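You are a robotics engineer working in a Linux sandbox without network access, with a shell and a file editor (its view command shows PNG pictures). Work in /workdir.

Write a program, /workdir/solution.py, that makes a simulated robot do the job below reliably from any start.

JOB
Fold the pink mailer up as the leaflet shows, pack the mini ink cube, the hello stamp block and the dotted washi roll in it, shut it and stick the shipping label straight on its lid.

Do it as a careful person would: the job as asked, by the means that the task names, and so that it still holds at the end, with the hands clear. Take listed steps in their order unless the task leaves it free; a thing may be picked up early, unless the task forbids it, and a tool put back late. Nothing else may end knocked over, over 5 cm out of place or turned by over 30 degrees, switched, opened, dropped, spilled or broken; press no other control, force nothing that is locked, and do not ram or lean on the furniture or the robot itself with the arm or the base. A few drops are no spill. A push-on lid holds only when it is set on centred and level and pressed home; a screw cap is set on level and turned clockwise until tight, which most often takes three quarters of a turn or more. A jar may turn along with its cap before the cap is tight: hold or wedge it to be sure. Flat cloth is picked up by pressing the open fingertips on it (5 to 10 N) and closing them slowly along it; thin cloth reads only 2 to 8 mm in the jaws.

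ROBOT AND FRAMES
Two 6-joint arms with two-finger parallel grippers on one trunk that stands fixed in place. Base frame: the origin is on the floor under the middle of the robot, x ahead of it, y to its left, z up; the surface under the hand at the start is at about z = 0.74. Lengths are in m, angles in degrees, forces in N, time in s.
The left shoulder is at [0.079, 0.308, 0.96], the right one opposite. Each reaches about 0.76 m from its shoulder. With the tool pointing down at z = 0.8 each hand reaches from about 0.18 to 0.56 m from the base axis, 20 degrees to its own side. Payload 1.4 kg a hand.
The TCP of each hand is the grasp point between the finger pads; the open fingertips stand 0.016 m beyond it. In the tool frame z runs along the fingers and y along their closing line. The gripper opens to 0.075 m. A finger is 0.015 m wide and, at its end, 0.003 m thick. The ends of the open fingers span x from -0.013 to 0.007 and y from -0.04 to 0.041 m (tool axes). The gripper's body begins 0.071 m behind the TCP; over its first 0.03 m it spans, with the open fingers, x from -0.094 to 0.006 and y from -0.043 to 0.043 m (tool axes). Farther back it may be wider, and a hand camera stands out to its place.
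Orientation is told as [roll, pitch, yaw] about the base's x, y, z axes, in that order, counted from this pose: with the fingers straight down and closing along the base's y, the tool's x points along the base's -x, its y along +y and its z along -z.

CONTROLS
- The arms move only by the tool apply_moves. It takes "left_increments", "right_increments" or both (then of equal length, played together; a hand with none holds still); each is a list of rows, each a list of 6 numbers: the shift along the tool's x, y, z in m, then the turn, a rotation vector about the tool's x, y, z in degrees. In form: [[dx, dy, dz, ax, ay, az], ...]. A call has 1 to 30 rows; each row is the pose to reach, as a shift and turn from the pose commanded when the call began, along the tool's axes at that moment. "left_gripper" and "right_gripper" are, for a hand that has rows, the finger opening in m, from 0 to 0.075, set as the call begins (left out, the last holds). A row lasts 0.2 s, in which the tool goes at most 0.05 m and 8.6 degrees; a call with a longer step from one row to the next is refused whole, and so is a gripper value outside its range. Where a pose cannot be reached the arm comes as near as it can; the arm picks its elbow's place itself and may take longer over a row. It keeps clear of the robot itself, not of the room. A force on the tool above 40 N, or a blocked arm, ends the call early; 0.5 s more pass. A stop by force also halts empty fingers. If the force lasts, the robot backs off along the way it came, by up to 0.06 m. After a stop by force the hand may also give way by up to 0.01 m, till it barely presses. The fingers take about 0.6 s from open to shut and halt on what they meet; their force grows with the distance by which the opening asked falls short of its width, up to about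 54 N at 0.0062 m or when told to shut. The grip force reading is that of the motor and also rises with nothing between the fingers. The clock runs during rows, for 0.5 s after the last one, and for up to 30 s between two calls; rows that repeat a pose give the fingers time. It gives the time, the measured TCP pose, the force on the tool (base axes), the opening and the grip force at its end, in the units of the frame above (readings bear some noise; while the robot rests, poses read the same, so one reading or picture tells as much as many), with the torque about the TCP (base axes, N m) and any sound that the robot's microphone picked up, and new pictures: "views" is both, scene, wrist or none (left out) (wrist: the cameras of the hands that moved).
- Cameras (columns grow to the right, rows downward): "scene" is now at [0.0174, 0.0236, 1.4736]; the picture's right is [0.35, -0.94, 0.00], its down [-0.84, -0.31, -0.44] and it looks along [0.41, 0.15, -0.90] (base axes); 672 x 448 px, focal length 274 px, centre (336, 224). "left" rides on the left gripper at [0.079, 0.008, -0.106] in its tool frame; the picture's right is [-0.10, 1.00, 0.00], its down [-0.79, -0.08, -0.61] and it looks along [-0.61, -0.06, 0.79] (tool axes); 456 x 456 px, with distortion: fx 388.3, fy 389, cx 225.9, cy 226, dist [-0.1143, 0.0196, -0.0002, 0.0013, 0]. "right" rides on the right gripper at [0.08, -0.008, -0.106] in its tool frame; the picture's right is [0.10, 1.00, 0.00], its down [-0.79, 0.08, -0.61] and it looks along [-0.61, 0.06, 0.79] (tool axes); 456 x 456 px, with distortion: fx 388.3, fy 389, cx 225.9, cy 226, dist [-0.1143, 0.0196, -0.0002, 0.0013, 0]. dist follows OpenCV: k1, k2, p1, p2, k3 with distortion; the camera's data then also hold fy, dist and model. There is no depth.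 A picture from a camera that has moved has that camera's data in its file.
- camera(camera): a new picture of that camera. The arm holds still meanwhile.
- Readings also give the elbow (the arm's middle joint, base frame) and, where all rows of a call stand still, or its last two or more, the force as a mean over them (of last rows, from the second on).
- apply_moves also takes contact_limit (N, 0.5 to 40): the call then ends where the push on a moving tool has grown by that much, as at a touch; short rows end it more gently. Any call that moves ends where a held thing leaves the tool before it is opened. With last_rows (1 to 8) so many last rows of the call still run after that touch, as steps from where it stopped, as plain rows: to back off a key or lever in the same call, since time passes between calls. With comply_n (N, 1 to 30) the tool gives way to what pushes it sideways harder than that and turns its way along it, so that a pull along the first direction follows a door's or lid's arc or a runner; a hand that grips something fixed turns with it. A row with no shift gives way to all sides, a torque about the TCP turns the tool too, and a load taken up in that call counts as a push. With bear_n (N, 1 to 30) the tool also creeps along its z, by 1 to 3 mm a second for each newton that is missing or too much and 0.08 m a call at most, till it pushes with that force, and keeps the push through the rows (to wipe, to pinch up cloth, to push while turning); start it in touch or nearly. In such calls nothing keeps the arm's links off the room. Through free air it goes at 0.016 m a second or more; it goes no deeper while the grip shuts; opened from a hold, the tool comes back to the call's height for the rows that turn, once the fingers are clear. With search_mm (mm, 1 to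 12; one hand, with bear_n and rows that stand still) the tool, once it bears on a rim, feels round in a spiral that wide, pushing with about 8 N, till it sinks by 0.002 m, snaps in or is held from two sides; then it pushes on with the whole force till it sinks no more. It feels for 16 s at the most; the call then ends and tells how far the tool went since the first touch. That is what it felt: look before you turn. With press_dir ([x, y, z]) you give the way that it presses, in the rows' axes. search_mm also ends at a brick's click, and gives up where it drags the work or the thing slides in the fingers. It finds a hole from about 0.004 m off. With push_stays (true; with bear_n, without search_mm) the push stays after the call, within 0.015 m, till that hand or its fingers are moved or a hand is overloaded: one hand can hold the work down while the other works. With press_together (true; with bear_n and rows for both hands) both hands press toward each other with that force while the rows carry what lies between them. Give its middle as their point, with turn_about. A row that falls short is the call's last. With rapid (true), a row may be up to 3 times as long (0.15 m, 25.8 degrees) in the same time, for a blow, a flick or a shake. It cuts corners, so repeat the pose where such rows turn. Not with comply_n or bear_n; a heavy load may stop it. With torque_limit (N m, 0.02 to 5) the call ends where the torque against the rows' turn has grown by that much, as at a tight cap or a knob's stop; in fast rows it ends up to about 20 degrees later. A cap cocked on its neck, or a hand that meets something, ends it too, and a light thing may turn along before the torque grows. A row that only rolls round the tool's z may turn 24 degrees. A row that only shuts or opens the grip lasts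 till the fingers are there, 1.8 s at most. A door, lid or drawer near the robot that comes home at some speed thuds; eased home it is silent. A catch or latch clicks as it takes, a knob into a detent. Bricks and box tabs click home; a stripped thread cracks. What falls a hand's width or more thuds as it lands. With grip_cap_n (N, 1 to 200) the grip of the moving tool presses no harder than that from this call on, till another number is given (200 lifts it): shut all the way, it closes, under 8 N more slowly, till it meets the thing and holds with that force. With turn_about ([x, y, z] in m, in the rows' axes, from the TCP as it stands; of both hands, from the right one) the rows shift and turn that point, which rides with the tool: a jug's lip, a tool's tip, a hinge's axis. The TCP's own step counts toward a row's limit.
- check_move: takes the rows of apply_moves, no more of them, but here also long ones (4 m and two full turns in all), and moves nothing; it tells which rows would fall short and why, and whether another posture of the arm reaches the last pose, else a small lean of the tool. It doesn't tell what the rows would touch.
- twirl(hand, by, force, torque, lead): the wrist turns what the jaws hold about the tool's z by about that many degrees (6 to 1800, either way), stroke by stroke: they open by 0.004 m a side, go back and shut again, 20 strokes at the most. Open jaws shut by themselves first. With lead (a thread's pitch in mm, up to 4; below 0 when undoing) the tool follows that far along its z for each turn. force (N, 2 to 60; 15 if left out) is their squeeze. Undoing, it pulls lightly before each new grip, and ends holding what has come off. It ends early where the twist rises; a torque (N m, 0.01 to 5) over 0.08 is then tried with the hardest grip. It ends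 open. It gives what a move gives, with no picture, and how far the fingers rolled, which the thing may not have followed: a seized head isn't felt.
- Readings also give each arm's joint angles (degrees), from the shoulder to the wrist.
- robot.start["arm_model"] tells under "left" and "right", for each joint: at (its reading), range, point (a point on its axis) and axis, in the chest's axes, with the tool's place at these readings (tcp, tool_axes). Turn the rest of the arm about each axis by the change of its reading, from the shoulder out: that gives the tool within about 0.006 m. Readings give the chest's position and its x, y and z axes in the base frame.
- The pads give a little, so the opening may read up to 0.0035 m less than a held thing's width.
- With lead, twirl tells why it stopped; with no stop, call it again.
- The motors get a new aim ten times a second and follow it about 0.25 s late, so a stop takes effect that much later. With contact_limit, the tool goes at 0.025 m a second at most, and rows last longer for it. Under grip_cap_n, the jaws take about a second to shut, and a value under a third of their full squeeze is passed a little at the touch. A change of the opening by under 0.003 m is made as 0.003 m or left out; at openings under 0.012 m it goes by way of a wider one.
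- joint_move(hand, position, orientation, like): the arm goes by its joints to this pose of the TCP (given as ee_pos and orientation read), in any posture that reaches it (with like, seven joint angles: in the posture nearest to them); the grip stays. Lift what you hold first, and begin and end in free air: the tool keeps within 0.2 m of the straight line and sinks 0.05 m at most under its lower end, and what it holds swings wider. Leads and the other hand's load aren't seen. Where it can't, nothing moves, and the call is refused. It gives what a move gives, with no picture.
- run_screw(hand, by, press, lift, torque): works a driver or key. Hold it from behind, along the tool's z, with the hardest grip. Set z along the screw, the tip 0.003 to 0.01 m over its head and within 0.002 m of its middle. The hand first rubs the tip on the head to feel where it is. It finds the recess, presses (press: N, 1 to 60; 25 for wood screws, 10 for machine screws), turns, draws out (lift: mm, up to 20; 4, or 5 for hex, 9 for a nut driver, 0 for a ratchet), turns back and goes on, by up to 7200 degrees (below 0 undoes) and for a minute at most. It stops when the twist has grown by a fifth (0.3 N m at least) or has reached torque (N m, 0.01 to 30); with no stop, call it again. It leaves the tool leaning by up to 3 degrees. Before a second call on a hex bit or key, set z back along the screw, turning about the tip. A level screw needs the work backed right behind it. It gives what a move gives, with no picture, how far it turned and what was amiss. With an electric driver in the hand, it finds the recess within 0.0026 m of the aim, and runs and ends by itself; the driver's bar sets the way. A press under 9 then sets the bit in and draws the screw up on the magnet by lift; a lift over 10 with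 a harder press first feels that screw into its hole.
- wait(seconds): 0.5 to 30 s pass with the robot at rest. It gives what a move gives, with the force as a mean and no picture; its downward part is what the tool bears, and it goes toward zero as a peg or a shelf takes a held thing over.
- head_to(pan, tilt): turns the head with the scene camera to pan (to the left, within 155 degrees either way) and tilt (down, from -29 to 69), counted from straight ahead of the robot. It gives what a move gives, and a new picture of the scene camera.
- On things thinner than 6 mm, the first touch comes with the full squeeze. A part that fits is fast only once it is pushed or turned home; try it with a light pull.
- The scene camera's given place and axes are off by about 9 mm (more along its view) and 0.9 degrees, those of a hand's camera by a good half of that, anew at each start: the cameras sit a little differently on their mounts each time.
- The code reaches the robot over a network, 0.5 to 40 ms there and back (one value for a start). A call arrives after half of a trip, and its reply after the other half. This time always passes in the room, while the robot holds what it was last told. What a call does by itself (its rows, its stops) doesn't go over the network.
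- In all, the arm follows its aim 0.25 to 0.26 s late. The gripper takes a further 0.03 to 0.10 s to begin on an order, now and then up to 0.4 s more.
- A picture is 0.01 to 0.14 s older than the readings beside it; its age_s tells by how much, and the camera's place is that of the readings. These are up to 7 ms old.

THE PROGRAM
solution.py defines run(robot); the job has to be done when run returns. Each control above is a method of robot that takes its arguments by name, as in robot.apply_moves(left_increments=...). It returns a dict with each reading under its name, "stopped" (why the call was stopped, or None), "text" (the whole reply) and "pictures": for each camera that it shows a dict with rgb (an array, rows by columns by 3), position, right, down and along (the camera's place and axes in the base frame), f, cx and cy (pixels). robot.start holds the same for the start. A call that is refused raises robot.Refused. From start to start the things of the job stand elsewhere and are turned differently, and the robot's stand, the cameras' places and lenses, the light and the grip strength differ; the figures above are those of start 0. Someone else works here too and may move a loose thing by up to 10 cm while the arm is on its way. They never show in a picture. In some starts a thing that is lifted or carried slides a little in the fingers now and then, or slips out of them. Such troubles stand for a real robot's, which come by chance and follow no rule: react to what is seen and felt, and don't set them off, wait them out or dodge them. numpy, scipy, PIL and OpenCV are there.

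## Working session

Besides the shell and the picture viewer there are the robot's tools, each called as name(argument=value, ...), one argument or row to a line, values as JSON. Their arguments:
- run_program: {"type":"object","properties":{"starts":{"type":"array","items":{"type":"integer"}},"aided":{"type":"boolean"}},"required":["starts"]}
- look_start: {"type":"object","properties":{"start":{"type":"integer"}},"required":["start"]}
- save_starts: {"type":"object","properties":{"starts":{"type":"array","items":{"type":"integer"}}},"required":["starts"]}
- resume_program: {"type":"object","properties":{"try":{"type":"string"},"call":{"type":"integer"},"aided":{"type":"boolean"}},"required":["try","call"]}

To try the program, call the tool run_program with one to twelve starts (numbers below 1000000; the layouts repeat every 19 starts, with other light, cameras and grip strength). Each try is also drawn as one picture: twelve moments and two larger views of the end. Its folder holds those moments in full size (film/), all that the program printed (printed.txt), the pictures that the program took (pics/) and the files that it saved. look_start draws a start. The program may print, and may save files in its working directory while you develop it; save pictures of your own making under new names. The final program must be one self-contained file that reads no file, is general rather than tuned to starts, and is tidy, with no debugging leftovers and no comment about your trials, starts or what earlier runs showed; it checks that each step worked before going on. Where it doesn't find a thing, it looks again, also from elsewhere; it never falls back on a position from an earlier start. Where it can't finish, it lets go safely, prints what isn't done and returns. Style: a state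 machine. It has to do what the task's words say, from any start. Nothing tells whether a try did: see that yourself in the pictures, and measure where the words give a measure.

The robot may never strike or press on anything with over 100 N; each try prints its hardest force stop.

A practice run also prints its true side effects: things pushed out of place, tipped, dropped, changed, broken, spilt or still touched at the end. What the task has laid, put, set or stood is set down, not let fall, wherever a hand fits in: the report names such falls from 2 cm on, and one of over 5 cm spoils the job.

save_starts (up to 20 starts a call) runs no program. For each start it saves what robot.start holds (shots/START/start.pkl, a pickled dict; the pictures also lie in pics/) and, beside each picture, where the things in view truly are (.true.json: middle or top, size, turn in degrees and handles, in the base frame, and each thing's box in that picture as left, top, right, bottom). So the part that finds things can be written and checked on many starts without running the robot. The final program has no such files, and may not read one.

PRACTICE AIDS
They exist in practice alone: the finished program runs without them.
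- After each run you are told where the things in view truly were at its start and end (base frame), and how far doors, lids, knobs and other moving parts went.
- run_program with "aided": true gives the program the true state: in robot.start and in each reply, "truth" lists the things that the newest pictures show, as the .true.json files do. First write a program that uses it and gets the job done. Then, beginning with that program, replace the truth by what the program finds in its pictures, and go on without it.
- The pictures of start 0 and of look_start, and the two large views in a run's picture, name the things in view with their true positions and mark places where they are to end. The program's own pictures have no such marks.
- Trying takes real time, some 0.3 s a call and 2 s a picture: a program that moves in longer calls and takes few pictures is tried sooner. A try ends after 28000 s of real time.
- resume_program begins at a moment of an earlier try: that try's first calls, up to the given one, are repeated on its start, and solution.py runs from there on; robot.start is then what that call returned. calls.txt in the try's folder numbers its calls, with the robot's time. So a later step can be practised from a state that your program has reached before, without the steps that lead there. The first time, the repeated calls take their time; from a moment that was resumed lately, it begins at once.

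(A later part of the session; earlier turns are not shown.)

```bash
cd /workdir && python - <<'E'
s=open('dev/strokes.py').read()
a=s.index('def back_ear'); b=s.index('def flat_ear')
s=s[:a]+'''def back_ear(h,e0,w0):
    def E(e):
        lean,tow,z,w=keys(e,(0,42,66,10,w0),(22,48,70,10,w0),(45,50,74,12,w0),(68,55,90,17,w0),(85,58,98,22,w0),(100,46,140,27,w0),(130,45,164,26,w0-6),(160,45,184,25,w0-8))
        return St(on('left back ear',(51.5+z,80+38,-6),back=w,left_back_ear=e),170,(lean,tow))
    h.swing(shifted(E(e0-18),vec(0,35,30))); h.go(shifted(E(e0-18),vec(0,20,0)),E(e0-18))
    for A in(np.linspace(e0-10,20,4),(30,40,50),(60,70,80),(90,100,110),(120,130,140),(150,160)):
        h.go(*[E(e) for e in A],push=[-1.2*vec(cos(e),sin(e),0) for e in A]); h.st('ear%d'%A[-1])
    h.wait(8); h.b.view(h.h)
    h.go(*[E(e) for e in range(150,59,-10)]); h.st('off'); h.by(-10,50,40)
def nudge_back(h,a=90):
    h.go(BH(60,168,130),BH(60),speed=100); h.go(*[BH(a) for a in np.linspace(65,a+5,5)]); h.st('nudge'); h.go(BH(a-10),BH(a-20),BH(a-20,168,140),speed=80); h.st('nudged')
'''+s[b:]
s=s.replace("""    if first: h.go(*[BH(a) for a in range(35,136,10)],speed=90); h.st('135'); h.go(Q(135)); h.st('slid')
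    else: h.go(*[Q(a) for a in range(90,141,10)])""","""    if first: h.go(*[BH(a) for a in range(35,136,10)],speed=90); h.go(Q(135))
    else: h.go(*[BH(a,70,40) for a in range(80,136,10)]); h.go(Q(135))""")
open('dev/strokes.py','w').write(s)
s=open('dev/e3.py').read().split('\n')
open('dev/e3_full.py','w').write('\n'.join(s))
s='\n'.join(s[:2]+s[10:]).replace("    hold_flap(L);","    L.by(0,20,100); nudge_back(L); L.go(St((-5,160,80),90,(42,90)),speed=100); hold_flap(L);")
open('dev/e3.py','w').write(s)
E
python dev/build.py dev/e3.py runs/049_start1/c0114.pkl; dev/py dev/dry.py
```

```text
main:1071/back_ear:981 l-lw -5[-88. -20. -70.]
main:1072/nudge_back:985 l-flap -2[ -2.  -6. -23.]
main:1072/nudge_back:985 l-flap -4[-11.  -3. -22.]
main:1072/grab_front:1007 r-front 0[  5.  16. -27.]
main:1073 r-front -2[-16.  -1. -23.]
main:1073/side_up:1029 l-lw 3[-95. -59. -67.]
main:1074/side_down:1037 l-lfe 4[ -3.   0. -25.]
main:1074/side_down:1037 l-lfe 1[ -3.   2. -25.]
```

```bash
cd /workdir && sed -i 's/(85,58,98,22,w0),(100,46,140,27,w0),(130/(85,60,102,22,w0),(92,54,135,27,w0),(105,45,155,27,w0),(130/' dev/strokes.py; python dev/build.py dev/e3.py runs/049_start1/c0114.pkl; dev/py dev/dry.py | grep back_ear
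```

```text
main:1071/back_ear:981 l-lw 3[-76. -27. -55.]
```

resume_program(
  try="049_start1",
  call=114,
  aided=true,
)

```text
start 1: the program ran to its end; ended at 299 s after 78 calls; force stops 0; side effects: km box front is still touched; picture: runs/050_start1/film.png
truly, at the start (base frame, m): pink mailer middle [0.352, 0.001, 0.75], turned -89.0 degrees; mini ink cube middle [0.571, 0.204, 0.758], turned 100.0 degrees; pink mailer inside top [0.356, 0.001, 0.752], turned -89.0 degrees; hello stamp block middle [0.514, 0.273, 0.758], turned 81.0 degrees; dotted washi roll middle [0.395, 0.386, 0.757], turned 137.0 degrees; shipping label middle [0.446, -0.313, 0.824], turned -89.0 degrees; pink mailer right front ear middle [0.277, -0.102, 0.75], turned to -0.0 degrees (shut 90.0, open 0.0); pink mailer front wall middle [0.274, 0.0, 0.75], turned to 0.0 degrees (shut 90.0, open 0.0); pink mailer right outer wall middle [0.353, -0.109, 0.75], turned to 0.0 degrees (shut 90.0, open 0.0); pink mailer right wall top middle [0.354, -0.139, 0.75], turned to -0.0 degrees (shut 90.0, open 0.0); pink mailer right inner wall middle [0.354, -0.168, 0.75], turned to -0.0 degrees (shut 90.0, open 0.0); pink mailer right back ear middle [0.43, -0.1, 0.75], turned to 0.0 degrees (shut 90.0, open 0.0); pink mailer left front ear middle [0.274, 0.102, 0.75], turned to -0.0 degrees (shut 90.0, open 0.0); pink mailer back wall middle [0.43, 0.002, 0.75], turned to -0.0 degrees (shut 90.0, open 0.0); green project mat middle [0.427, 0.002, 0.744], turned -89.0 degrees; pink mailer left inner wall middle [0.35, 0.17, 0.75], turned to -0.0 degrees (shut 90.0, open 0.0)
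truly, at the end (base frame, m): pink mailer middle [0.355, 0.002, 0.75], turned -90.0 degrees; mini ink cube middle [0.572, 0.204, 0.758], turned 100.0 degrees; pink mailer inside top [0.359, 0.002, 0.752], turned -90.0 degrees; hello stamp block middle [0.514, 0.273, 0.758], turned 81.0 degrees; dotted washi roll middle [0.395, 0.386, 0.757], turned 137.0 degrees; shipping label middle [0.446, -0.313, 0.824], turned -89.0 degrees; pink mailer front wall middle [0.303, 0.002, 0.777], turned to 89.1 degrees (shut 90.0, open 0.0); pink mailer left inner wall middle [0.355, 0.095, 0.812], turned to 44.1 degrees (shut 90.0, open 0.0); pink mailer right front ear middle [0.303, -0.1, 0.776], turned to -0.0 degrees (shut 90.0, open 0.0); pink mailer left wall top middle [0.355, 0.118, 0.795], turned to 53.1 degrees (shut 90.0, open 0.0); pink mailer left front ear middle [0.325, 0.082, 0.776], turned to 89.2 degrees (shut 90.0, open 0.0); pink mailer left outer wall middle [0.355, 0.102, 0.771], turned to 51.4 degrees (shut 90.0, open 0.0); pink mailer right outer wall middle [0.355, -0.108, 0.751], turned to 1.0 degrees (shut 90.0, open 0.0); pink mailer left lid wing middle [0.415, 0.093, 0.854], turned to 0.0 degrees (shut 90.0, open 0.0); pink mailer left back ear middle [0.386, 0.083, 0.778], turned to 88.6 degrees (shut 90.0, open 0.0); pink mailer right wall top middle [0.355, -0.138, 0.751], turned to -0.3 degrees (shut 90.0, open 0.0)
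truly, parts that move: pink mailer right front ear turns from 90 (shut) to 0 (open) degrees: -0 at the start, -0 to -0 on the way, -0 at the end; pink mailer front wall turns from 90 (shut) to 0 (open) degrees: 0 at the start, 0 to 89.2 on the way, 89.1 at the end; pink mailer right outer wall turns from 90 (shut) to 0 (open) degrees: 0 at the start, 0 to 1 on the way, 1 at the end; pink mailer right wall top turns from 90 (shut) to 0 (open) degrees: -0 at the start, -0.3 to -0 on the way, -0.3 at the end; pink mailer right inner wall turns from 90 (shut) to 0 (open) degrees: -0 at the start, -0 to 0.3 on the way, 0.2 at the end; pink mailer right back ear turns from 90 (shut) to 0 (open) degrees: 0 at the start, -17.9 to 0 on the way, -5.7 at the end; pink mailer left front ear turns from 90 (shut) to 0 (open) degrees: -0 at the start, -0 to 150.4 on the way, 89.2 at the end; pink mailer back wall turns from 90 (shut) to 0 (open) degrees: -0 at the start, -0 to 144.3 on the way, 84.4 at the end
```

```bash
cd /workdir && cut -c1-180 $(dev/last)/log.txt
```

```text
[120] ear20 l[ 44.  119.3   8.6] e[-1.7  1.  -3. ] g0.0 T353,2,0 front:34 back:83 lbe:23 rbe:-6
[121] ear50 l[ 25.1 111.   13.2] e[-2.5  1.  -2.1] g0.0 T353,2,0 front:34 back:83 lbe:50 rbe:-6
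[122] ear80 l[13.2 93.7 21.3] e[-2.9 -0.1 -1.8] g0.0 T353,2,0 front:34 back:83 lfe:89 lbe:76 rbe:-6
[123] ear110 l[17.3 72.3 33.1] e[ 2.4 -1.6  2.8] g0.0 T353,2,0 z1 t0 front:32 back:78 lfe:89 lbe:106 rbe:-6
[124] ear140 l[27.3 52.9 34.3] e[ 1.7 -2.7  3. ] g0.0 T353,2,0 z1 t0 front:32 back:72 lfe:89 lbe:136 rbe:-6
[125] ear160 l[39.  45.3 33.1] e[ 2.7 -1.5  3.7] g0.0 T353,2,0 front:34 back:70 lid:1 lbe:153 rbe:-6
[128] off l[ 21.9 105.7  16.4] e[-0.9  0.4 -1.2] g0.0 T354,2,0 front:33 back:72 lfe:89 lbe:91 rbe:-6
[132] look sl box [354.    2.2  -0.1] T354,2,0 agr 0.69/405 front=31(33) back=71(72) lfe=89(89) lbe=91(91) rbe=-6(-6)
== checkpoint 132 back ear t=225.3
[136] nudge l[ 47.3  51.4 167.8] e[ 2.3 -0.5 -0.9] g0.0 T354,2,0 front:33 back:93 lid:2 lbe:91 rbe:-6
[137] nudged l[119.  141.2 158. ] e[-0.   1.1  0.1] g0.0 T354,2,0 front:31 back:85 lid:1 rbe:-6
[147] 90 r[-52.9 -37.8  40.3] e[-17.    2.7   2.1] g35.0 T355,2,0 front:67 back:85 lfe:89 lbe:91 rbe:-6
[150] pinch r[-51.  -35.9  32.3] e[0.5 4.6 6.3] g2.8 T355,2,0 front:89 back:84 lfe:89 lbe:91 rbe:-6
[151] down r[-53.4 -38.6  29.5] e[-1.9  1.9  3.5] g2.8 T355,2,0 front:89 back:84 lfe:89 lbe:91 rbe:-6
[155] look slr box [355.    2.1  -0.1] T355,2,0 agr 0.62/260 front=89(89) back=84(84) lo=-1(0) li=1(0) lfe=89(89) lbe=91(91) rbe=-6
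== checkpoint 155 grabbed t=257.8
[169] curl l[-25.1 177.6  57.5] e[-3.  -1.1  0.6] g49.3 T355,2,0 front:89 back:84 lt:64 li:15 lfe:89 lbe:91
[170] rest l[-22.6 230.5  40.6] e[-0.6  2.5 -0.3] g49.7 T355,2,0 front:89 back:84 lo:1 lt:29 li:2 lfe:89 rbe:-6
[172] (40, 52, 11) l[-20.9 143.1  71.3] e[ 1.6 -1.4  0.6] g49.7 T355,2,0 front:89 back:85 lo:37 lt:60 li:10 lfe:89 lbe:91
[173] (84, 72, 13) l[-20.1  75.   67.6] e[ 2.3 -3.3  0.7] g49.7 T355,2,0 front:89 back:85 lo:85 lt:72 li:10 lfe:89 lbe:91
[177] look lrs box [355.2   2.1   0. ] T355,2,0 agr 0.64/204 front=89(89) back=84(85) lid=1 lo=85(85) lt=72(72) li=11(10) lfe=89(89) lbe=91(91) rbe=-6
== checkpoint 177 up t=287.0
[178] i25 g50 F0.0 l[-20.8  73.6  55.4] e[ 1.7  1.1 -1. ] g49.7 T355,2,0 front:89 back:85 lo:85 lt:90 li:11 lfe:89 lbe:91
[179] i40 g46 F0.2 l[-20.5  73.2  48.6] e[ 1.9 -0.1  3.2] g45.8 T355,2,0 front:89 back:85 lo:85 lt:85 li:28 lfe:89 lbe:93
[180] i52 g36 F0.8 l[-20.7  72.6  37. ] e[ 1.7 -0.7  0. ] g35.7 T355,2,0 front:89 back:85 lo:88 lt:96 li:36 lfe:89 lbe:89
[181] i62 g28 F0.8 l[-21.   72.   32.3] e[ 1.4 -3.5  1.2] g27.6 T355,2,0 front:89 back:86 lo:90 lt:98 li:45 lfe:90 lbe:92
[182] i74 g21 F3.7 l[-21.2  76.1  30.9] e[ 1.3 -1.7  2.8] g19.2 T355,2,0 front:89 back:86 lo:90 lt:97 li:62 lfe:90 lbe:91 ro:1
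[183] i84 g16 F13.5 l[-20.8  76.2  31.2] e[ 1.6 -4.4  4.6] g17.8 T355,2,0 front:89 back:85 lo:90 lt:90 li:71 lfe:91 lbe:91 ro:1
[184] i90 g12 F30.7 l[-21.   76.6  31.3] e[ 1.5 -5.2  5.2] g16.1 T355,2,0 front:89 back:85 lo:91 lt:84 li:80 lfe:93 lbe:92 ro:1
[185] i90 g8 F58.8 l[-21.2  76.8  31.2] e[ 1.2 -3.5  5.2] g15.0 T355,2,0 front:89 back:84 lo:91 lt:81 li:84 lfe:95 lbe:93 ro:1
[187] open l[-21.6  73.7  29.2] e[ 0.9 -6.6  3.2] g30.1 T355,2,0 front:89 back:84 lo:88 lt:81 li:68 lfe:89 lbe:89 ro:1
[188] off l[-25.6  81.   85.3] e[-3.1  0.7 -0.7] g30.1 T355,2,0 front:89 back:85 lo:51 lt:53 li:44 lfe:89 lbe:89 ro:1
[192] look lrs box [354.9   2.2   0.1] T355,2,0 agr 0.60/192 front=89(89) back=84(85) lo=51(51) lt=53(53) li=44(44) lfe=89(89) lbe=89(89) ro=1(1) rbe=-6
== checkpoint 192 side t=298.8
```

```bash
cd /workdir && tail -16 runs/032_start1/log.txt | cut -c1-170; tail -12 dev/e2.py | cut -c1-260; ls runs/032_start1/*.py 2>/dev/null
```

```text
[175] look lrs box [353.8   1.9  -0. ] T354,2,0 z1 t0 agr 0.81/286 front=91(91) lo=81(80) lt=80(80) li=10(10) lfe=90(90) rfe=-9(-9)
[177] i25 g50 F0.3 l[-23.7  76.4  52. ] e[-1.7  3.8 -2.2] g49.7 T354,1,0 front:91 back:2 lo:82 lt:93 li:14 lfe:90 rfe:-9
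[179] i40 g46 F0.1 l[-23.5  75.6  47.5] e[-1.5  2.3  4.3] g45.8 T354,1,0 front:91 back:2 lo:82 lt:86 li:28 lfe:89 rfe:-9
[181] i52 g36 F0.2 l[-23.   73.2  33.7] e[-1.  -0.2 -1.1] g35.7 T354,1,0 front:91 lo:88 lt:99 li:37 lfe:89 rfe:-9
[183] i62 g28 F0.4 l[-22.8  72.3  30.3] e[-0.8 -3.3  1.5] g28.0 T354,1,0 front:91 lo:89 lt:99 li:45 lfe:89 rfe:-9
[185] i74 g21 F0.4 l[-22.4  74.5  26.9] e[-0.4 -3.4  1.1] g21.0 T354,1,0 front:91 lo:90 lt:100 li:58 lfe:90 rfe:-9
[187] i84 g16 F13.6 l[-21.7  76.   27.2] e[ 0.3 -4.6  2.9] g17.1 T354,1,0 front:91 lo:90 lt:86 li:78 lfe:90 rfe:-9
[189] i90 g12 F25.8 l[-21.8  76.7  27.6] e[ 0.2 -5.2  3.8] g14.7 T354,1,0 front:90 lo:90 lt:76 li:91 lfe:91 rfe:-9
[191] i90 g9 F4.9 l[-21.8  79.4  27. ] e[ 0.2 -1.   3.2] g9.5 T354,1,0 front:90 lo:90 lt:74 li:106 lfe:90 rfe:-9
[193] i90 g0 F59.1 l[-21.7  79.2  27.1] e[ 0.3 -1.2  3.3] g8.8 T354,1,0 front:90 lo:90 lt:74 li:106 lfe:90 rfe:-9
[196] look lr box [354.    1.1   0. ] T354,1,0 agr 0.47/65 front=91(90) lo=90(90) lt=74(74) li=106(106) lfe=90(90) rfe=-9(-9)
== checkpoint 196 squeezed t=252.2
[199] open l[-22.4  81.7  25. ] e[-0.2  0.5  1.2] g29.7 T354,1,0 front:90 lo:90 lt:77 li:102 lfe:90 rfe:-9
[200] off  T354,1,0 front:90 lo:90 lt:78 li:101 lfe:90 rfe:-9
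[206] look lrs box [353.8   1.7  -0.3] T354,1,0 agr 0.79/455 front=91(90) lo=89(90) lt=78(79) li=100(100) lfe=89(90) rfe=-8(-9)
== checkpoint 206 side t=258.3
        b.move('left',C(A[-1],75),C(10,75))
    R=31
    b.move('left',P((175,45)),P((202,40))); st(j,'rest',[])
    b.move('left',P((200,12),l=10)); checkpoint(j,'curl')
    for Q in(((0,30,5),(0,38,8),(3,42,10)),((10,48,11),(20,50,11)),((30,50,11),(40,52,11)),((50,54,12),(60,58,12)),((70,62,13),(78,66,13)),((84,72,13),)):
        b.move('left',*[T(*q,R,np.interp(q[0],(40,80),(10,0))) for q in Q],push=[Fm(*q,R if sum(q)>91 else 52,80,65) for q in Q],speed=40); st(j,str(Q[-1]),['left'])
    sync(j,'left','right'); checkpoint(j,'up')
    assert ang('left outer')>60
    for t,i,g in((75,25,50),(80,40,46),(85,52,36),(90,62,28),(90,74,21),(90,84,14),(90,90,9),(90,90,4),(90,90,0)):
        b.move('left',P(S(87,t,i,R),max(g,9)),push=(0,.5,-3 if i<60 else -1),gap=g,speed=60); st(j,f'i{i} g{g}',['left'])
        if i in(52,84): sync(j,'left','right')
    b.move('left',b.goal('left'),gap=30); st(j,'open',['left']); b.move('left',shifted(b.goal('left'),60*EZ)); st(j,'off',[]); sync(j,'left','right','scene'); checkpoint(j,'side')
runs/032_start1/solution.py
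```

```bash
cd /workdir && python - <<'E'
s=open('dev/strokes.py').read()
a=s.index('def side_down'); b=s.index('def padpose')
s=s[:a]+'''def side_down(h):
    for t,i,g,R,f in((75,25,50,31,-3),(80,40,48,31,-3),(85,52,38,33,-3),(90,62,31,37,-2),(90,68,28,42,-1),(90,80,16,42,0),(90,90,9,41,1),(90,92,6,41,1)):
        h.go(SP(S(89,t,i,R),max(g,9)),push=(0,.5,f),gap=g,grip_cap_n=30); h.st(f'i{i} g{g} F{h.b.reply[h.h+"_grasp_force"]}')
    h.go(h.here()); h.go(h.here(),gap=30); h.st('open')
'''+s[b:]
open('dev/strokes.py','w').write(s)
E
cat dev/e_ear.py | cut -c1-250; cat > /tmp/s1.py <<'E'
from opt import *
exec(open('/workdir/dev/strokes.py').read())
K=dict(front=88,back=88,ro=90,rt=80,ri=100,rfe=90,rbe=90)
for tag,P,g in(('side',SP(S(89,90,92,41),9),9),):
  O=otherpts('right',MIRROR@P@MIRROR,g)
  for e in(-20,20,60,90,110,130,160):
    a=A(lfe=max(e,0),lbe=-6,**K); b=dict(a); b['left front ear']=e; z=np.interp(e,(50,110),(11,25))
    print(e,end=''); search('left',[(place(folded(np.eye(4),b)['left front ear'],(-51.5-z,80+37,-8)),cloud(a))],0,O,n=3,tows=range(0,360,15),leans=range(0,66,10),cams=[40,65,90,120,180,210],free=4 if e<100 else 16)
E
time dev/py /tmp/s1.py
```

```text
def main(robot):
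    j=restore(robot); b=j.body; tr=j.tracker; B=tr.box
    H=lambda z:B@stance((0,-42,z),-90,35,-90)
    def E(a,r=38,z=10): 
        p=place(folded(np.eye(4),{'front':78,'left front ear':a})['left front ear'],(-51.5-z,80+r,-2-4*abs(sin(a))))
        return B@stance(p,90,40,np.interp(a,(0,120),(108,90)))
    b.follow({'right':[shifted(b.goal('right'),50*EZ)],'left':[shifted(b.goal('left'),vec(0,30,50))]})
    b.swing({'right':H(70),'left':shifted(E(-30),60*EZ)},grips={'right':56})
    b.move('right',H(5),speed=40); b.move('right',H(3),push=(0,0,-14)); sync(j,'left','right')
    b.move('left',E(-30)); b.move('left',*[E(a) for a in range(-20,91,10)]); st(j,'ear90',['left'])
    b.move('left',*[E(a) for a in range(100,151,10)],push=(-1,-.6,0)); st(j,'ear150',['left']); b.note(j.robot.wait(seconds=8))
    b.move('left',*[E(a) for a in range(140,49,-10)]); st(j,'off',[]); sync(j,'left','right','scene')
    P=lambda y,z,l=0:B@stance((-22,y,z),180,l,90)
    b.move('left',shifted(b.goal('left'),vec(0,40,40))); b.swing({'left':P(205,30)}); b.view('scene'); checkpoint(j,'ear')
    b.move('left',P(200,1),speed=50); b.move('left',P(197,-.5),speed=20,push=(0,-.5,-1)); b.move('left',P(196,-.5),push=(0,-4,-1))
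    def C(a,r=111): return P(85+r*cos(a),r*sin(a)-.5)
    def F(a,n,t=1): return vec(0,-n*cos(a)-t*sin(a),t*cos(a)-n*sin(a))
    for A in(range(4,33,4),range(36,61,4)):
        b.move('left',*[C(a) for a in A],push=[F(a,4,.5) for a in A]); st(j,'lift',['left'])
    assert ang('left outer')>30
    b.move('left',C(70),C(80,108),C(90,90),push=F(80,0)); st(j,'up',['left']); checkpoint(j,'up')
    g=32
    def T(y,z,g=32): return P(y+g/2,z)
    b.move('left',*[P(82-34*sin(a),56+34*cos(a)) for a in range(10,91,10)],push=[(0,-2.5*cos(a),-2.5*sin(a)) for a in range(10,91,10)]); st(j,'over',['left']); sync(j,'left','right')
    b.move('left',T(50,56),push=(0,0,-3),gap=g,speed=100); st(j,'open',['left'])
    for z in(45,35,25,15):
        b.move('left',T(53,z),push=(0,0,-3),speed=30); st(j,f'z{z}',['left'])
    sync(j,'left','right','scene')
    for g in(24,16,10,5):
        b.move('left',T(85-max(g,10),15,max(g,10)),gap=g); st(j,f'g{g}',['left'])
    b.move('left',P(80,15),gap=30); st(j,'open',['left']); b.move('left',P(80,80)); st(j,'off',[]); sync(j,'left','right','scene'); checkpoint(j,'side')
-20   19 cam 90 lean 30 tow 120: card 19 room 18 plate 30
   10 cam 65 lean 50 tow 90: card 10 mat 14 room 15 plate 23
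   8 cam 120 lean 40 tow 120: card 8 mat 35 room 12 plate 23
20   8 cam 65 lean 30 tow 135: card 8 room 17 plate 20
   7 cam 90 lean 40 tow 135: card 7 room 10 plate 20
   5 cam 120 lean 50 tow 135: card 5 mat 11 room 4 plate 13
60   14 cam 210 lean 50 tow 105: card 14 mat 10 room 28 plate 26
   14 cam 180 lean 60 tow 105: card 14 mat 12 room 26 plate 27
   13 cam 40 lean 50 tow 105: card 14 mat 28 room 11 plate 27
90   17 cam 180 lean 60 tow 105: card 17 mat 19 room 28 plate 34
   11 cam 210 lean 50 tow 120: card 11 room 20 plate 20
   8 cam 40 lean 60 tow 90: card 10 mat 21 room 6
110   23 cam 90 lean 50 tow 90: card 23 mat 25
   15 cam 65 lean 50 tow 90: card 15 mat 30 room 30
   14 cam 210 lean 50 tow 105: card 14 mat 22 room 30
130   12 cam 65 lean 50 tow 75: card 12 mat 25 room 29
   11 cam 90 lean 50 tow 90: card 11 mat 25
   9 cam 210 lean 60 tow 105: card 13 mat 5 room 27 plate 30
160   13 cam 90 lean 50 tow 75: card 13 mat 23
   7 cam 65 lean 50 tow 75: card 7 mat 25 room 34
   2 cam 40 lean 50 tow 60: card 4 mat 28 room -0
real	0m16.698s
user	0m16.098s
sys	0m0.704s
```

```bash
cd /workdir && cat >> dev/strokes.py <<'E'
def pinch_front(h):
    P=lambda z:St((-51.5,42,z),90,(42,90),at=(6,0,0))
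    h.go(P(75),gap=34,speed=100); h.go(P(24)); h.b.settle(h.h); h.b.grip(h.h,0,grip_cap_n=30); h.go(P(24),push=(0,0,-14)); h.st('pinch')
def front_ear(h,e0):
    def E(e):
        lean,tow,z=keys(e,(-20,36,118,12),(60,42,110,12),(110,48,90,16),(160,50,80,20))
        return St(on('left front ear',(-51.5-z,80+38,-3-4*abs(sin(e))),front=89,left_front_ear=e),90,(lean,tow))
    h.swing(shifted(E(e0-22),vec(0,25,40))); h.go(shifted(E(e0-22),vec(0,15,0)),E(e0-22))
    for A in(np.linspace(e0-10,50,6),(60,70,80,90),range(100,161,10)):
        h.go(*[E(e) for e in A],push=[1.2*vec(cos(e),-sin(e),0) for e in A]); h.st('ear%d'%A[-1])
    h.wait(8); h.go(*[E(e) for e in range(150,59,-10)]); h.st('off'); h.by(0,50,40)
E
cat > dev/e3.py <<'E'
def main(robot):
    j=restore(robot); b=j.body; L=W(j,'left'); R=W(j,'right'); b.view('scene')
    side_down(L); L.by(0,0,65); sync(j,'left','right','scene',lo=90,lt=78,li=101); checkpoint(j,'side')
    assert ang('left inner')>85
    R.go(R.here()); R.go(R.here(),gap=30); R.by(0,0,45); R.by(0,100,0); pinch_front(L); sync(j,'scene','right'); checkpoint(j,'swapped')
    R.by(0,50,0); back_ear(R,j.tracker.angles['right back ear'],86); sync(j,'scene','right',rbe=92); checkpoint(j,'back ear')
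    front_ear(R,0); sync(j,'scene','right',rfe=92); checkpoint(j,'front ear')
    side_up(R); sync(j,'left','right','scene',ro=85,rt=72,ri=10); checkpoint(j,'up')
    side_down(R); R.by(0,0,65); sync(j,'left','right','scene'); checkpoint(j,'side')
E
python dev/build.py dev/e3.py runs/050_start1/c0177.pkl; dev/py dev/dry.py
```

```text
main:1081/side_down:1037 r-front -1[  3.  -0. -24.]
main:1081/side_down:1037 l-li -1[  6. -30. -26.]
main:1081/side_down:1037 l-li -2[-22. -20. -22.]
main:1081/side_down:1037 l-li -7[ -9. -21. -38.]
main:1081/side_down:1037 l-li -8[-11. -21. -44.]
main:1081/side_down:1037 l-li -7[-20. -14. -42.]
main:1081/side_down:1037 l-li -6[-28.  -9. -36.]
main:1081/side_down:1037 l-li -8[ -3. -11. -47.]
main:1081/side_down:1038 l-li -6[-29. -19. -39.]
main:1081 l-li -6[ -8. -20. -35.]
main:1083/pinch_front:1070 l-lt 1[ 10.  33. -46.]
main:1083/pinch_front:1070 l-front -3[ -7.  -1. -29.]
main:1084/back_ear:981 r-rw 5[-80.  31. -55.]
main:1084/back_ear:981 r-lid 4[-97. -35. -63.]
main:1087/side_down:1037 r-ri -2[  6.  25. -24.]
main:1087/side_down:1037 r-ri -6[  3.  23. -33.]
main:1087/side_down:1037 r-ri -5[ -1.  24. -42.]
main:1087/side_down:1037 r-ri -7[ -3.  24. -48.]
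main:1087/side_down:1037 r-ri -7[ -4.  17. -49.]
main:1087/side_down:1037 r-ri -8[ -3.  13. -47.]
main:1087/side_down:1037 r-ri -5[ -3.  14. -47.]
main:1087/side_down:1038 r-ri -9[ -4.  23. -49.]
main:1087 r-ri -5[  0.  23. -39.]
```

```bash
cd /workdir && sed -i 's/St((-51.5,42,z),90,(42,90)/St((-51.5,38,z),90,(42,90)/; s/h.go(P(24)); h.b.settle(h.h); h.b.grip(h.h,0,grip_cap_n=30); h.go(P(24)/h.go(P(27)); h.b.settle(h.h); h.b.grip(h.h,0,grip_cap_n=30); h.go(P(27)/' dev/strokes.py; python dev/build.py dev/e3.py runs/050_start1/c0177.pkl
```

```text
(no output)
```

resume_program(
  try="050_start1",
  call=177,
  aided=true,
)

```text
start 1: the program ran to its end; ended at 299 s after 17 calls; force stops 0; side effects: km box front is still touched; picture: runs/051_start1/film.png
truly, at the start (base frame, m): pink mailer middle [0.352, 0.001, 0.75], turned -89.0 degrees; mini ink cube middle [0.571, 0.204, 0.758], turned 100.0 degrees; pink mailer inside top [0.356, 0.001, 0.752], turned -89.0 degrees; hello stamp block middle [0.514, 0.273, 0.758], turned 81.0 degrees; dotted washi roll middle [0.395, 0.386, 0.757], turned 137.0 degrees; shipping label middle [0.446, -0.313, 0.824], turned -89.0 degrees; pink mailer right front ear middle [0.277, -0.102, 0.75], turned to -0.0 degrees (shut 90.0, open 0.0); pink mailer front wall middle [0.274, 0.0, 0.75], turned to 0.0 degrees (shut 90.0, open 0.0); pink mailer right outer wall middle [0.353, -0.109, 0.75], turned to 0.0 degrees (shut 90.0, open 0.0); pink mailer right wall top middle [0.354, -0.139, 0.75], turned to -0.0 degrees (shut 90.0, open 0.0); pink mailer right inner wall middle [0.354, -0.168, 0.75], turned to -0.0 degrees (shut 90.0, open 0.0); pink mailer right back ear middle [0.43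, -0.1, 0.75], turned to 0.0 degrees (shut 90.0, open 0.0); pink mailer left front ear middle [0.274, 0.102, 0.75], turned to -0.0 degrees (shut 90.0, open 0.0); pink mailer back wall middle [0.43, 0.002, 0.75], turned to -0.0 degrees (shut 90.0, open 0.0); green project mat middle [0.427, 0.002, 0.744], turned -89.0 degrees; pink mailer left inner wall middle [0.35, 0.17, 0.75], turned to -0.0 degrees (shut 90.0, open 0.0)
truly, at the end (base frame, m): pink mailer middle [0.355, 0.004, 0.75], turned -89.0 degrees; mini ink cube middle [0.572, 0.204, 0.758], turned 100.0 degrees; pink mailer inside top [0.359, 0.004, 0.752], turned -89.0 degrees; hello stamp block middle [0.514, 0.273, 0.758], turned 81.0 degrees; dotted washi roll middle [0.395, 0.386, 0.757], turned 137.0 degrees; shipping label middle [0.446, -0.313, 0.824], turned -89.0 degrees; pink mailer front wall middle [0.303, 0.004, 0.777], turned to 88.6 degrees (shut 90.0, open 0.0); pink mailer left inner wall middle [0.354, 0.094, 0.805], turned to 62.3 degrees (shut 90.0, open 0.0); pink mailer right front ear middle [0.304, -0.099, 0.776], turned to -0.0 degrees (shut 90.0, open 0.0); pink mailer left wall top middle [0.354, 0.12, 0.795], turned to 52.6 degrees (shut 90.0, open 0.0); pink mailer left front ear middle [0.325, 0.084, 0.776], turned to 89.2 degrees (shut 90.0, open 0.0); pink mailer left outer wall middle [0.354, 0.104, 0.771], turned to 51.5 degrees (shut 90.0, open 0.0); pink mailer left back ear middle [0.386, 0.085, 0.778], turned to 87.8 degrees (shut 90.0, open 0.0); pink mailer left lid wing middle [0.416, 0.096, 0.854], turned to 0.0 degrees (shut 90.0, open 0.0); pink mailer right outer wall middle [0.356, -0.106, 0.751], turned to 1.0 degrees (shut 90.0, open 0.0); pink mailer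 right wall top middle [0.357, -0.136, 0.751], turned to -0.3 degrees (shut 90.0, open 0.0)
truly, parts that move: pink mailer right front ear turns from 90 (shut) to 0 (open) degrees: -0 at the start, -0 to -0 on the way, -0 at the end; pink mailer front wall turns from 90 (shut) to 0 (open) degrees: 0 at the start, 0 to 89.2 on the way, 88.6 at the end; pink mailer right outer wall turns from 90 (shut) to 0 (open) degrees: 0 at the start, 0 to 1 on the way, 1 at the end; pink mailer right wall top turns from 90 (shut) to 0 (open) degrees: -0 at the start, -0.3 to -0 on the way, -0.3 at the end; pink mailer right inner wall turns from 90 (shut) to 0 (open) degrees: -0 at the start, -0 to 0.3 on the way, 0.2 at the end; pink mailer right back ear turns from 90 (shut) to 0 (open) degrees: 0 at the start, -5.7 to 0 on the way, -5.7 at the end; pink mailer left front ear turns from 90 (shut) to 0 (open) degrees: -0 at the start, -0 to 92.3 on the way, 89.2 at the end; pink mailer back wall turns from 90 (shut) to 0 (open) degrees: -0 at the start, -0 to 92.7 on the way, 84 at the end
```

```bash
cd /workdir && cut -c1-200 $(dev/last)/log.txt
```

```text
[179] i25 g50 F0.1 l[-20.9  74.7  55.6] e[ 1.6  2.2 -0.9] g49.7 T355,2,0 front:89 back:84 lo:84 lt:91 li:12 lfe:89 lbe:91
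[180] i40 g48 F0.3 l[-20.9  74.2  47.5] e[ 1.6 -0.1  2.1] g49.7 T355,2,0 front:89 back:85 lo:86 lt:84 li:30 lfe:89 lbe:95
[181] i52 g38 F0.7 l[-22.   72.3  34. ] e[ 0.5 -0.6 -1.6] g39.5 T355,2,0 front:89 back:85 lo:88 lt:96 li:38 lfe:89 lbe:89
[182] i62 g31 F0.2 l[-21.5  71.7  28.4] e[ 0.9 -2.4  2.5] g30.8 T355,2,0 front:89 back:86 lo:89 lt:97 li:48 lfe:89 lbe:90
[183] i68 g28 F0.4 l[-20.7  72.9  21. ] e[ 1.7 -1.2  1.7] g26.9 T355,2,0 front:89 back:86 lo:89 lt:98 li:57 lfe:89 lbe:91
[184] i80 g16 F12.9 l[-20.8  76.   20.4] e[ 1.6 -0.4  4.1] g17.8 T355,2,0 front:89 back:85 lo:90 lt:78 li:89 lfe:92 lbe:91 ro:1
  call 185 apply_moves {'stopped': 'stopped in row 1 (left hand): the held thing left the tool; the commanded pose is now the measured one', 'stopped in row 1 (left hand)': 'the held thing left the to
[186] i90 g9 F5.1 l[-21.   81.7  19.8] e[1.4 1.6 3.8] g9.5 T355,4,1 front:88 back:84 lo:90 lt:69 li:111 lfe:90 lbe:90 ro:1
[187] i92 g6 F35.1 l[-20.9  81.8  19.7] e[1.5 0.3 3.7] g8.8 T355,4,1 front:88 back:84 lo:90 lt:69 li:111 lfe:90 lbe:90 ro:1
[189] open l[-20.6  78.6  19.9] e[ 1.9 -3.   3.9] g29.7 T355,4,1 front:89 back:84 lo:88 lt:69 li:92 lfe:89 lbe:89 ro:1
[194] look lrs box [355.1   4.3   0.6] T355,4,1 agr 0.53/171 front=89(89) back=83(82) lid=1 lo=51(52) lt=53(53) li=62(62) lfe=89(89) lbe=88(88) ro=1(1) rbe=-6
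== checkpoint 194 side t=299.4
Traceback (most recent call last):
  File "solution.py", line 946, in run
    try: main(robot)
         ~~~~^^^^^^^
  File "solution.py", line 1082, in main
    assert ang('left inner')>85
           ^^^^^^^^^^^^^^^^^^^^
AssertionError
```

```bash
cd /workdir && python - <<'E'
s=open('dev/strokes.py').read()
a=s.index('def side_down'); b=s.index('def padpose')
s=s[:a]+'''def side_down(h):
    for t,i,g,R,f,cap in((78,35,50,31,-3,30),(85,52,38,33,-3,30),(90,62,31,37,-2,30),(90,68,27,40,-1,30),(90,80,16,40,0,30),(90,90,0,40,-1,22),(90,90,0,46,-12,5),(90,90,0,46,-4,25)):
        h.go(SP(S(89,t,i,R),max(g,9)),push=(0,.5,f),gap=g,grip_cap_n=cap); h.st(f'i{i} g{g} F{h.b.reply[h.h+"_grasp_force"]}')
    h.go(h.here()); h.go(h.here(),gap=30); h.st('open')
'''+s[b:]
open('dev/strokes.py','w').write(s)
E
python dev/build.py dev/e3.py runs/050_start1/c0177.pkl
```

```text
(no output)
```

resume_program(
  try="050_start1",
  call=177,
  aided=true,
)

```text
start 1: the program ran to its end; ended at 302 s after 18 calls; force stops 0; side effects: none; picture: runs/052_start1/film.png
truly, at the start (base frame, m): pink mailer middle [0.352, 0.001, 0.75], turned -89.0 degrees; mini ink cube middle [0.571, 0.204, 0.758], turned 100.0 degrees; pink mailer inside top [0.356, 0.001, 0.752], turned -89.0 degrees; hello stamp block middle [0.514, 0.273, 0.758], turned 81.0 degrees; dotted washi roll middle [0.395, 0.386, 0.757], turned 137.0 degrees; shipping label middle [0.446, -0.313, 0.824], turned -89.0 degrees; pink mailer right front ear middle [0.277, -0.102, 0.75], turned to -0.0 degrees (shut 90.0, open 0.0); pink mailer front wall middle [0.274, 0.0, 0.75], turned to 0.0 degrees (shut 90.0, open 0.0); pink mailer right outer wall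 middle [0.353, -0.109, 0.75], turned to 0.0 degrees (shut 90.0, open 0.0); pink mailer right wall top middle [0.354, -0.139, 0.75], turned to -0.0 degrees (shut 90.0, open 0.0); pink mailer right inner wall middle [0.354, -0.168, 0.75], turned to -0.0 degrees (shut 90.0, open 0.0); pink mailer right back ear middle [0.43, -0.1, 0.75], turned to 0.0 degrees (shut 90.0, open 0.0); pink mailer left front ear middle [0.274, 0.102, 0.75], turned to -0.0 degrees (shut 90.0, open 0.0); pink mailer back wall middle [0.43, 0.002, 0.75], turned to -0.0 degrees (shut 90.0, open 0.0); green project mat middle [0.427, 0.002, 0.744], turned -89.0 degrees; pink mailer left inner wall middle [0.35, 0.17, 0.75], turned to -0.0 degrees (shut 90.0, open 0.0)
truly, at the end (base frame, m): pink mailer middle [0.355, 0.002, 0.75], turned -90.0 degrees; mini ink cube middle [0.572, 0.204, 0.758], turned 100.0 degrees; pink mailer inside top [0.359, 0.002, 0.752], turned -90.0 degrees; hello stamp block middle [0.514, 0.273, 0.758], turned 81.0 degrees; dotted washi roll middle [0.395, 0.386, 0.757], turned 137.0 degrees; shipping label middle [0.446, -0.313, 0.824], turned -89.0 degrees; pink mailer left wall top middle [0.355, 0.083, 0.804], turned to 79.8 degrees (shut 90.0, open 0.0); pink mailer front wall middle [0.303, 0.002, 0.777], turned to 89.2 degrees (shut 90.0, open 0.0); pink mailer right front ear middle [0.303, -0.1, 0.776], turned to -0.0 degrees (shut 90.0, open 0.0); pink mailer left front ear middle [0.325, 0.082, 0.776], turned to 89.4 degrees (shut 90.0, open 0.0); pink mailer left inner wall middle [0.355, 0.079, 0.779], turned to 99.3 degrees (shut 90.0, open 0.0); pink mailer left outer wall middle [0.355, 0.086, 0.777], turned to 89.5 degrees (shut 90.0, open 0.0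); pink mailer left lid wing middle [0.408, 0.094, 0.854], turned to 0.0 degrees (shut 90.0, open 0.0); pink mailer left back ear middle [0.385, 0.083, 0.776], turned to 89.4 degrees (shut 90.0, open 0.0); pink mailer right outer wall middle [0.355, -0.108, 0.751], turned to 1.0 degrees (shut 90.0, open 0.0); pink mailer right wall top middle [0.355, -0.138, 0.751], turned to -0.3 degrees (shut 90.0, open 0.0)
truly, parts that move: pink mailer right front ear turns from 90 (shut) to 0 (open) degrees: -0 at the start, -0 to -0 on the way, -0 at the end; pink mailer front wall turns from 90 (shut) to 0 (open) degrees: 0 at the start, 0 to 89.2 on the way, 89.2 at the end; pink mailer right outer wall turns from 90 (shut) to 0 (open) degrees: 0 at the start, 0 to 1.1 on the way, 1 at the end; pink mailer right wall top turns from 90 (shut) to 0 (open) degrees: -0 at the start, -0.3 to -0 on the way, -0.3 at the end; pink mailer right inner wall turns from 90 (shut) to 0 (open) degrees: -0 at the start, -0 to -0 on the way, -0 at the end; pink mailer right back ear turns from 90 (shut) to 0 (open) degrees: 0 at the start, 0 to 0 on the way, 0 at the end; pink mailer left front ear turns from 90 (shut) to 0 (open) degrees: -0 at the start, -0 to 93.2 on the way, 89.4 at the end; pink mailer back wall turns from 90 (shut) to 0 (open) degrees: -0 at the start, -0 to 86.4 on the way, 86 at the end
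```

```bash
cd /workdir && cut -c1-200 $(dev/last)/log.txt
```

```text
[179] i35 g50 F0.1 l[-20.7  73.1  50.6] e[ 1.8 -0.7  1.4] g49.7 T355,2,0 front:89 back:85 lo:86 lt:89 li:19 lfe:89 lbe:92
[180] i52 g38 F0.0 l[-20.9  71.4  36.8] e[ 1.5 -1.5  1.2] g39.5 T355,2,0 front:89 back:85 lo:89 lt:96 li:34 lfe:89 lbe:92
[181] i62 g31 F1.0 l[-20.6  71.1  27.8] e[ 1.8 -3.   1.9] g31.1 T355,2,0 front:89 back:86 lo:89 lt:98 li:46 lfe:89 lbe:91
[182] i68 g27 F0.4 l[-20.1  72.2  24. ] e[ 2.4 -2.1  2.8] g26.9 T355,2,0 front:89 back:86 lo:90 lt:98 li:54 lfe:90 lbe:92
[183] i80 g16 F25.8 l[-20.2  75.1  23.5] e[ 2.3 -1.7  5.3] g19.2 T355,2,0 front:89 back:86 lo:91 lt:86 li:76 lfe:93 lbe:92 ro:1
[184] i90 g0 F16.9 l[-20.6  77.7  24. ] e[ 1.8 -2.5  7. ] g12.6 T355,2,0 front:89 back:86 lo:91 lt:70 li:104 lfe:93 lbe:92 ro:1
[185] i90 g0 F20.4 l[-21.9  79.6  20.6] e[ 0.6 -0.4  9.6] g9.5 T355,2,0 front:89 back:85 lo:90 lt:78 li:102 lfe:90 lbe:90 ro:1
  call 186 apply_moves {'heard': 'click'}
[186] i90 g0 F37.1 l[-21.2  80.   21.1] e[ 1.2 -0.  10. ] g8.8 T355,2,0 front:89 back:86 lo:90 lt:80 li:101 lfe:90 lbe:90 ro:1
[188] open l[-24.6  82.   12.2] e[-2.2  2.   1.2] g29.7 T355,2,0 front:89 back:89 lo:90 lt:80 li:99 lfe:89 lbe:89 ro:1
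[193] look lrs box [355.3   2.6  -0.2] T355,2,0 agr 0.62/248 front=89(89) back=88(89) lo=88(90) lt=80(80) li=99(99) lfe=89(89) lbe=89(89) ro=1(1) rbe=-6
== checkpoint 193 side t=299.4
  call 195 apply_moves {'right hand out of reach, approached as far as the arm can': "row 1 (row 1: the arm can't take that pose from this posture; short by 0.0 m and 3.0 degrees)"}
e else {hand: gap}, **options)
    ~~~~~~~~~~~^^^^^^^^^^^^^^^^^^^^^^^^^^^^^^^^^^^^^^^^^^^^^^^^^^^^^^^^^^^^^^^^^^^^^^^^^^^^^^^^^^^^^
  File "solution.py", line 771, in follow
    self.play(joint_paths, pushes, grips, **options)
    ~~~~~~~~~^^^^^^^^^^^^^^^^^^^^^^^^^^^^^^^^^^^^^^^
  File "solution.py", line 758, in play
    self.send(commands, grips, **options)
    ~~~~~~~~~^^^^^^^^^^^^^^^^^^^^^^^^^^^^
  File "solution.py", line 740, in send
    raise Trouble(f"a move was cut short ({problem})")
<run_path>.Trouble: a move was cut short (right hand out of reach, approached as far as the arm can)
```

```bash
cd /workdir && dev/py - <<'E'
from lib import *
import glob
n,d=pickle.load(open(glob.glob('runs/052*/c0193.pkl')[0],'rb')); j=unplain(d); a=j.body.arms['right']
print(a.goal,solve_arm('right',a.command),a.heading,a.trim)
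E
grep -n "" runs/052_start1/calls.txt | tail -3; cat runs/052_start1/printed.txt | tail; python - <<'E'
import pickle
d=pickle.load(open('/workdir/shots/1/start.pkl','rb'))
for j in d['arm_model']['right']['joints'] if 'joints' in d['arm_model']['right'] else d['arm_model']['right'].items(): print(j)
E
```

```text
[ 36.8  19.6 137.6  -7.1  57.6 -46.2] (array([ 37.3,  23.6, 140.6,   0.2,  63. , -45.7]), np.float64(34.40449507392836)) [ 1.  1.  1. -1.  1.  1.] [0. 0. 0. 0. 0. 0.]
193:193 299.5 s camera
194:194 300.6 s apply_moves
195:195 301.9 s apply_moves
('at', [43.38, 15.42, 0.0, 90.5, 73.84, 89.39, 43.22])
('range', [[-148.0, 173.0], [-88.0, 118.0], [0.0, 0.0], [2.0, 175.0], [-88.0, 88.0], [2.0, 178.0], [-118.0, 118.0]])
('point', [[0.06, -0.3, -0.0409], [0.0745, -0.2862, 0.0], [0.0745, -0.2862, 0.0], [0.1255, -0.238, 0.2545], [0.3087, -0.0649, 0.245], [0.3377, -0.0376, 0.1712], [0.3088, -0.0643, 0.1357]])
('axis', [[0.0, 0.0, 1.0], [-0.6869, 0.7268, 0.0], [0.0, 0.0, 0.0], [-0.6869, 0.7268, 0.0], [-0.6869, 0.7268, 0.0], [-0.7268, -0.6869, -0.0042], [-0.0043, 0.0107, -0.9999]])
('slides', [False, False, False, False, False, False, False])
('tcp', [0.2642, -0.063, 0.0049])
('tool_axes', [[-1.0, -0.0029, 0.0043], [-0.0029, 0.9999, 0.0107], [-0.0043, 0.0107, -0.9999]])
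```

```bash
cd /workdir && cp dev/e3.py dev/e4.py && cat > dev/e5.py <<'E'
def main(robot):
    j=restore(robot); b=j.body; L=W(j,'left'); R=W(j,'right')
    def sh(t):
        r=b.reply; log(t,'q',read_joints(r,'right'),'cmd',solve_arm('right',b.arms['right'].command)[0],r['right_wrist_force'],r['right_finger_gap']); log('   ',j.robot.check_move(right_increments=[[0,0,0,0,0,0]])['text'][:300])
    sh('0'); R.go(R.here()); sh('1'); c=b.arms['right'].command
    o=j.robot.apply_moves
    def spy(**k): log(k); return o(**k)
    j.robot.apply_moves=spy
    try: R.go(R.here(),gap=30)
    except Trouble as e: log(b.reply['text'])
    sh('2')
E
python dev/build.py dev/e5.py runs/052_start1/c0193.pkl
```

```text
(no output)
```

resume_program(
  try="052_start1",
  call=193,
  aided=true,
)

```text
start 1: the program ran to its end; ended at 302 s after 5 calls; force stops 0; side effects: none; picture: runs/053_start1/film.png
truly, at the start (base frame, m): pink mailer middle [0.352, 0.001, 0.75], turned -89.0 degrees; mini ink cube middle [0.571, 0.204, 0.758], turned 100.0 degrees; pink mailer inside top [0.356, 0.001, 0.752], turned -89.0 degrees; hello stamp block middle [0.514, 0.273, 0.758], turned 81.0 degrees; dotted washi roll middle [0.395, 0.386, 0.757], turned 137.0 degrees; shipping label middle [0.446, -0.313, 0.824], turned -89.0 degrees; pink mailer right front ear middle [0.277, -0.102, 0.75], turned to -0.0 degrees (shut 90.0, open 0.0); pink mailer front wall middle [0.274, 0.0, 0.75], turned to 0.0 degrees (shut 90.0, open 0.0); pink mailer right outer wall middle [0.353, -0.109, 0.75], turned to 0.0 degrees (shut 90.0, open 0.0); pink mailer right wall top middle [0.354, -0.139, 0.75], turned to -0.0 degrees (shut 90.0, open 0.0); pink mailer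 right inner wall middle [0.354, -0.168, 0.75], turned to -0.0 degrees (shut 90.0, open 0.0); pink mailer right back ear middle [0.43, -0.1, 0.75], turned to 0.0 degrees (shut 90.0, open 0.0); pink mailer left front ear middle [0.274, 0.102, 0.75], turned to -0.0 degrees (shut 90.0, open 0.0); pink mailer back wall middle [0.43, 0.002, 0.75], turned to -0.0 degrees (shut 90.0, open 0.0); green project mat middle [0.427, 0.002, 0.744], turned -89.0 degrees; pink mailer left inner wall middle [0.35, 0.17, 0.75], turned to -0.0 degrees (shut 90.0, open 0.0)
truly, at the end (base frame, m): pink mailer middle [0.355, 0.003, 0.75], turned -90.0 degrees; mini ink cube middle [0.572, 0.204, 0.758], turned 100.0 degrees; pink mailer inside top [0.359, 0.003, 0.752], turned -90.0 degrees; hello stamp block middle [0.514, 0.273, 0.758], turned 81.0 degrees; dotted washi roll middle [0.395, 0.386, 0.757], turned 137.0 degrees; shipping label middle [0.446, -0.313, 0.824], turned -89.0 degrees; pink mailer left wall top middle [0.355, 0.083, 0.804], turned to 79.8 degrees (shut 90.0, open 0.0); pink mailer front wall middle [0.303, 0.002, 0.777], turned to 89.3 degrees (shut 90.0, open 0.0); pink mailer right front ear middle [0.303, -0.1, 0.776], turned to -0.0 degrees (shut 90.0, open 0.0); pink mailer left front ear middle [0.325, 0.083, 0.776], turned to 89.4 degrees (shut 90.0, open 0.0); pink mailer left inner wall middle [0.355, 0.079, 0.779], turned to 99.3 degrees (shut 90.0, open 0.0); pink mailer left outer wall middle [0.355, 0.086, 0.777], turned to 89.5 degrees (shut 90.0, open 0.0); pink mailer left lid wing middle [0.408, 0.094, 0.854], turned to 0.0 degrees (shut 90.0, open 0.0); pink mailer left back ear middle [0.385, 0.083, 0.776], turned to 89.4 degrees (shut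 90.0, open 0.0); pink mailer right outer wall middle [0.355, -0.107, 0.751], turned to 1.0 degrees (shut 90.0, open 0.0); pink mailer right wall top middle [0.355, -0.137, 0.751], turned to -0.3 degrees (shut 90.0, open 0.0)
truly, parts that move: pink mailer right front ear turns from 90 (shut) to 0 (open) degrees: -0 at the start, -0 to -0 on the way, -0 at the end; pink mailer front wall turns from 90 (shut) to 0 (open) degrees: 0 at the start, 0 to 89.3 on the way, 89.3 at the end; pink mailer right outer wall turns from 90 (shut) to 0 (open) degrees: 0 at the start, 0 to 1.1 on the way, 1 at the end; pink mailer right wall top turns from 90 (shut) to 0 (open) degrees: -0 at the start, -0.3 to -0 on the way, -0.3 at the end; pink mailer right inner wall turns from 90 (shut) to 0 (open) degrees: -0 at the start, -0 to -0 on the way, -0 at the end; pink mailer right back ear turns from 90 (shut) to 0 (open) degrees: 0 at the start, 0 to 0 on the way, 0 at the end; pink mailer left front ear turns from 90 (shut) to 0 (open) degrees: -0 at the start, -0 to 93.2 on the way, 89.4 at the end; pink mailer back wall turns from 90 (shut) to 0 (open) degrees: -0 at the start, -0 to 86.4 on the way, 86 at the end
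```

```bash
cd /workdir && cut -c1-400 $(dev/last)/log.txt
```

```text
0 q [ 37.   19.  137.9  -7.3  56.4 -46.1] cmd [ 37.3  23.6 140.6   0.2  63.  -45.7] [-0.7, -1.5, 18.8] 0.0028
    every row is in reach
1 q [ 36.9  18.9 137.7  -8.   56.3 -45.9] cmd [ 37.3  20.3 138.1  -7.5  58.1 -45.9] [-3.0, -3.2, 6.4] 0.0028
    every row is in reach
{'right_increments': [[-1.0511778139926541e-05, -1.8420096372086175e-06, -4.8219577925916465e-06, 0.00011236430517616679, -0.0013158542296952513, -0.0005936751960903115]], 'right_gripper': 0.03}
  call 197 apply_moves {'right hand out of reach, approached as far as the arm can': "row 1 (row 1: the arm can't take that pose from this posture; short by 0.0 m and 3.0 degrees)"}
time: 302.0
left_ee_pos: [0.327, 0.0857, 0.8384]
left_orientation: [1.6, -20.1, 1.7]
left_wrist_force: [-0.9, -1.1, -1.7]
left_mean force: [-0.52, 0.08, -1.93]
left_ft_torque: [-0.03, -0.1, 0.03]
left_finger_gap: 0.0297
left_grasp_force: 0.2
left_joint angles: [41.1, 17.6, 0.0, 117.3, 31.2, 104.7, 41.3]
left_elbow: [0.135, 0.234, 1.2121]
right_ee_pos: [0.3023, -0.0358, 0.7974]
right_orientation: [-3.8, -44.8, 94.1]
right_wrist_force: [1.7, 0.0, 0.3]
right_mean force: [0.5, -0.04, 0.85]
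right_ft_torque: [-0.03, -0.01, 0.02]
right_finger_gap: 0.0297
right_grasp_force: 0.0
right_joint angles: [36.8, 18.8, 0.0, 137.7, -8.1, 56.2, -45.9]
right_elbow: [0.1441, -0.2371, 1.2098]
right hand out of reach, approached as far as the arm can: row 1 (row 1: the arm can't take that pose from this posture; short by 0.0 m and 3.0 degrees)
right joints allow a turn about the tool's z of: [170.0, -70.0]
chest position: [-0.0001, 0.0001, 0.9599]
chest axes: [[1.0, 0.0, 0.0], [0.0, 1.0, 0.0], [0.0, 0.0, 1.0]]
head pan, tilt: [0.0, 63.9]
2 q [ 36.8  18.8 137.7  -8.1  56.2 -45.9] cmd [ 36.8  18.8 137.7  -8.1  56.3 -45.9] [1.7, 0.0, 0.3] 0.0297
    every row is in reach
```

```bash
cd /workdir && python - <<'E'
s=open('src/50_motion.py').read()
s=s.replace("""problem = self.reply["stopped"] or next((key for key in self.reply if "out of reach" in key), None)""","""problem = self.reply["stopped"] or shortfall(self.reply)""")
s=s.replace('''class Arm:''','''def shortfall(reply):
    for length, angle in re.findall(r"short by ([\\d.]+) m and ([\\d.]+) degrees", reply["text"]):
        if float(length) > 0.008 or float(angle) > 6:
            return "out of reach"
    return None


class Arm:''')
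open('src/50_motion.py','w').write(s)
s=open('dev/e4.py').read().split('\n')
open('dev/e3.py','w').write('\n'.join(s[:2]+s[4:]).replace("R.by(0,100,0);","R.by(0,100,0); R.st('away');"))
E
python dev/build.py dev/e3.py runs/052_start1/c0193.pkl
```

```text
(no output)
```

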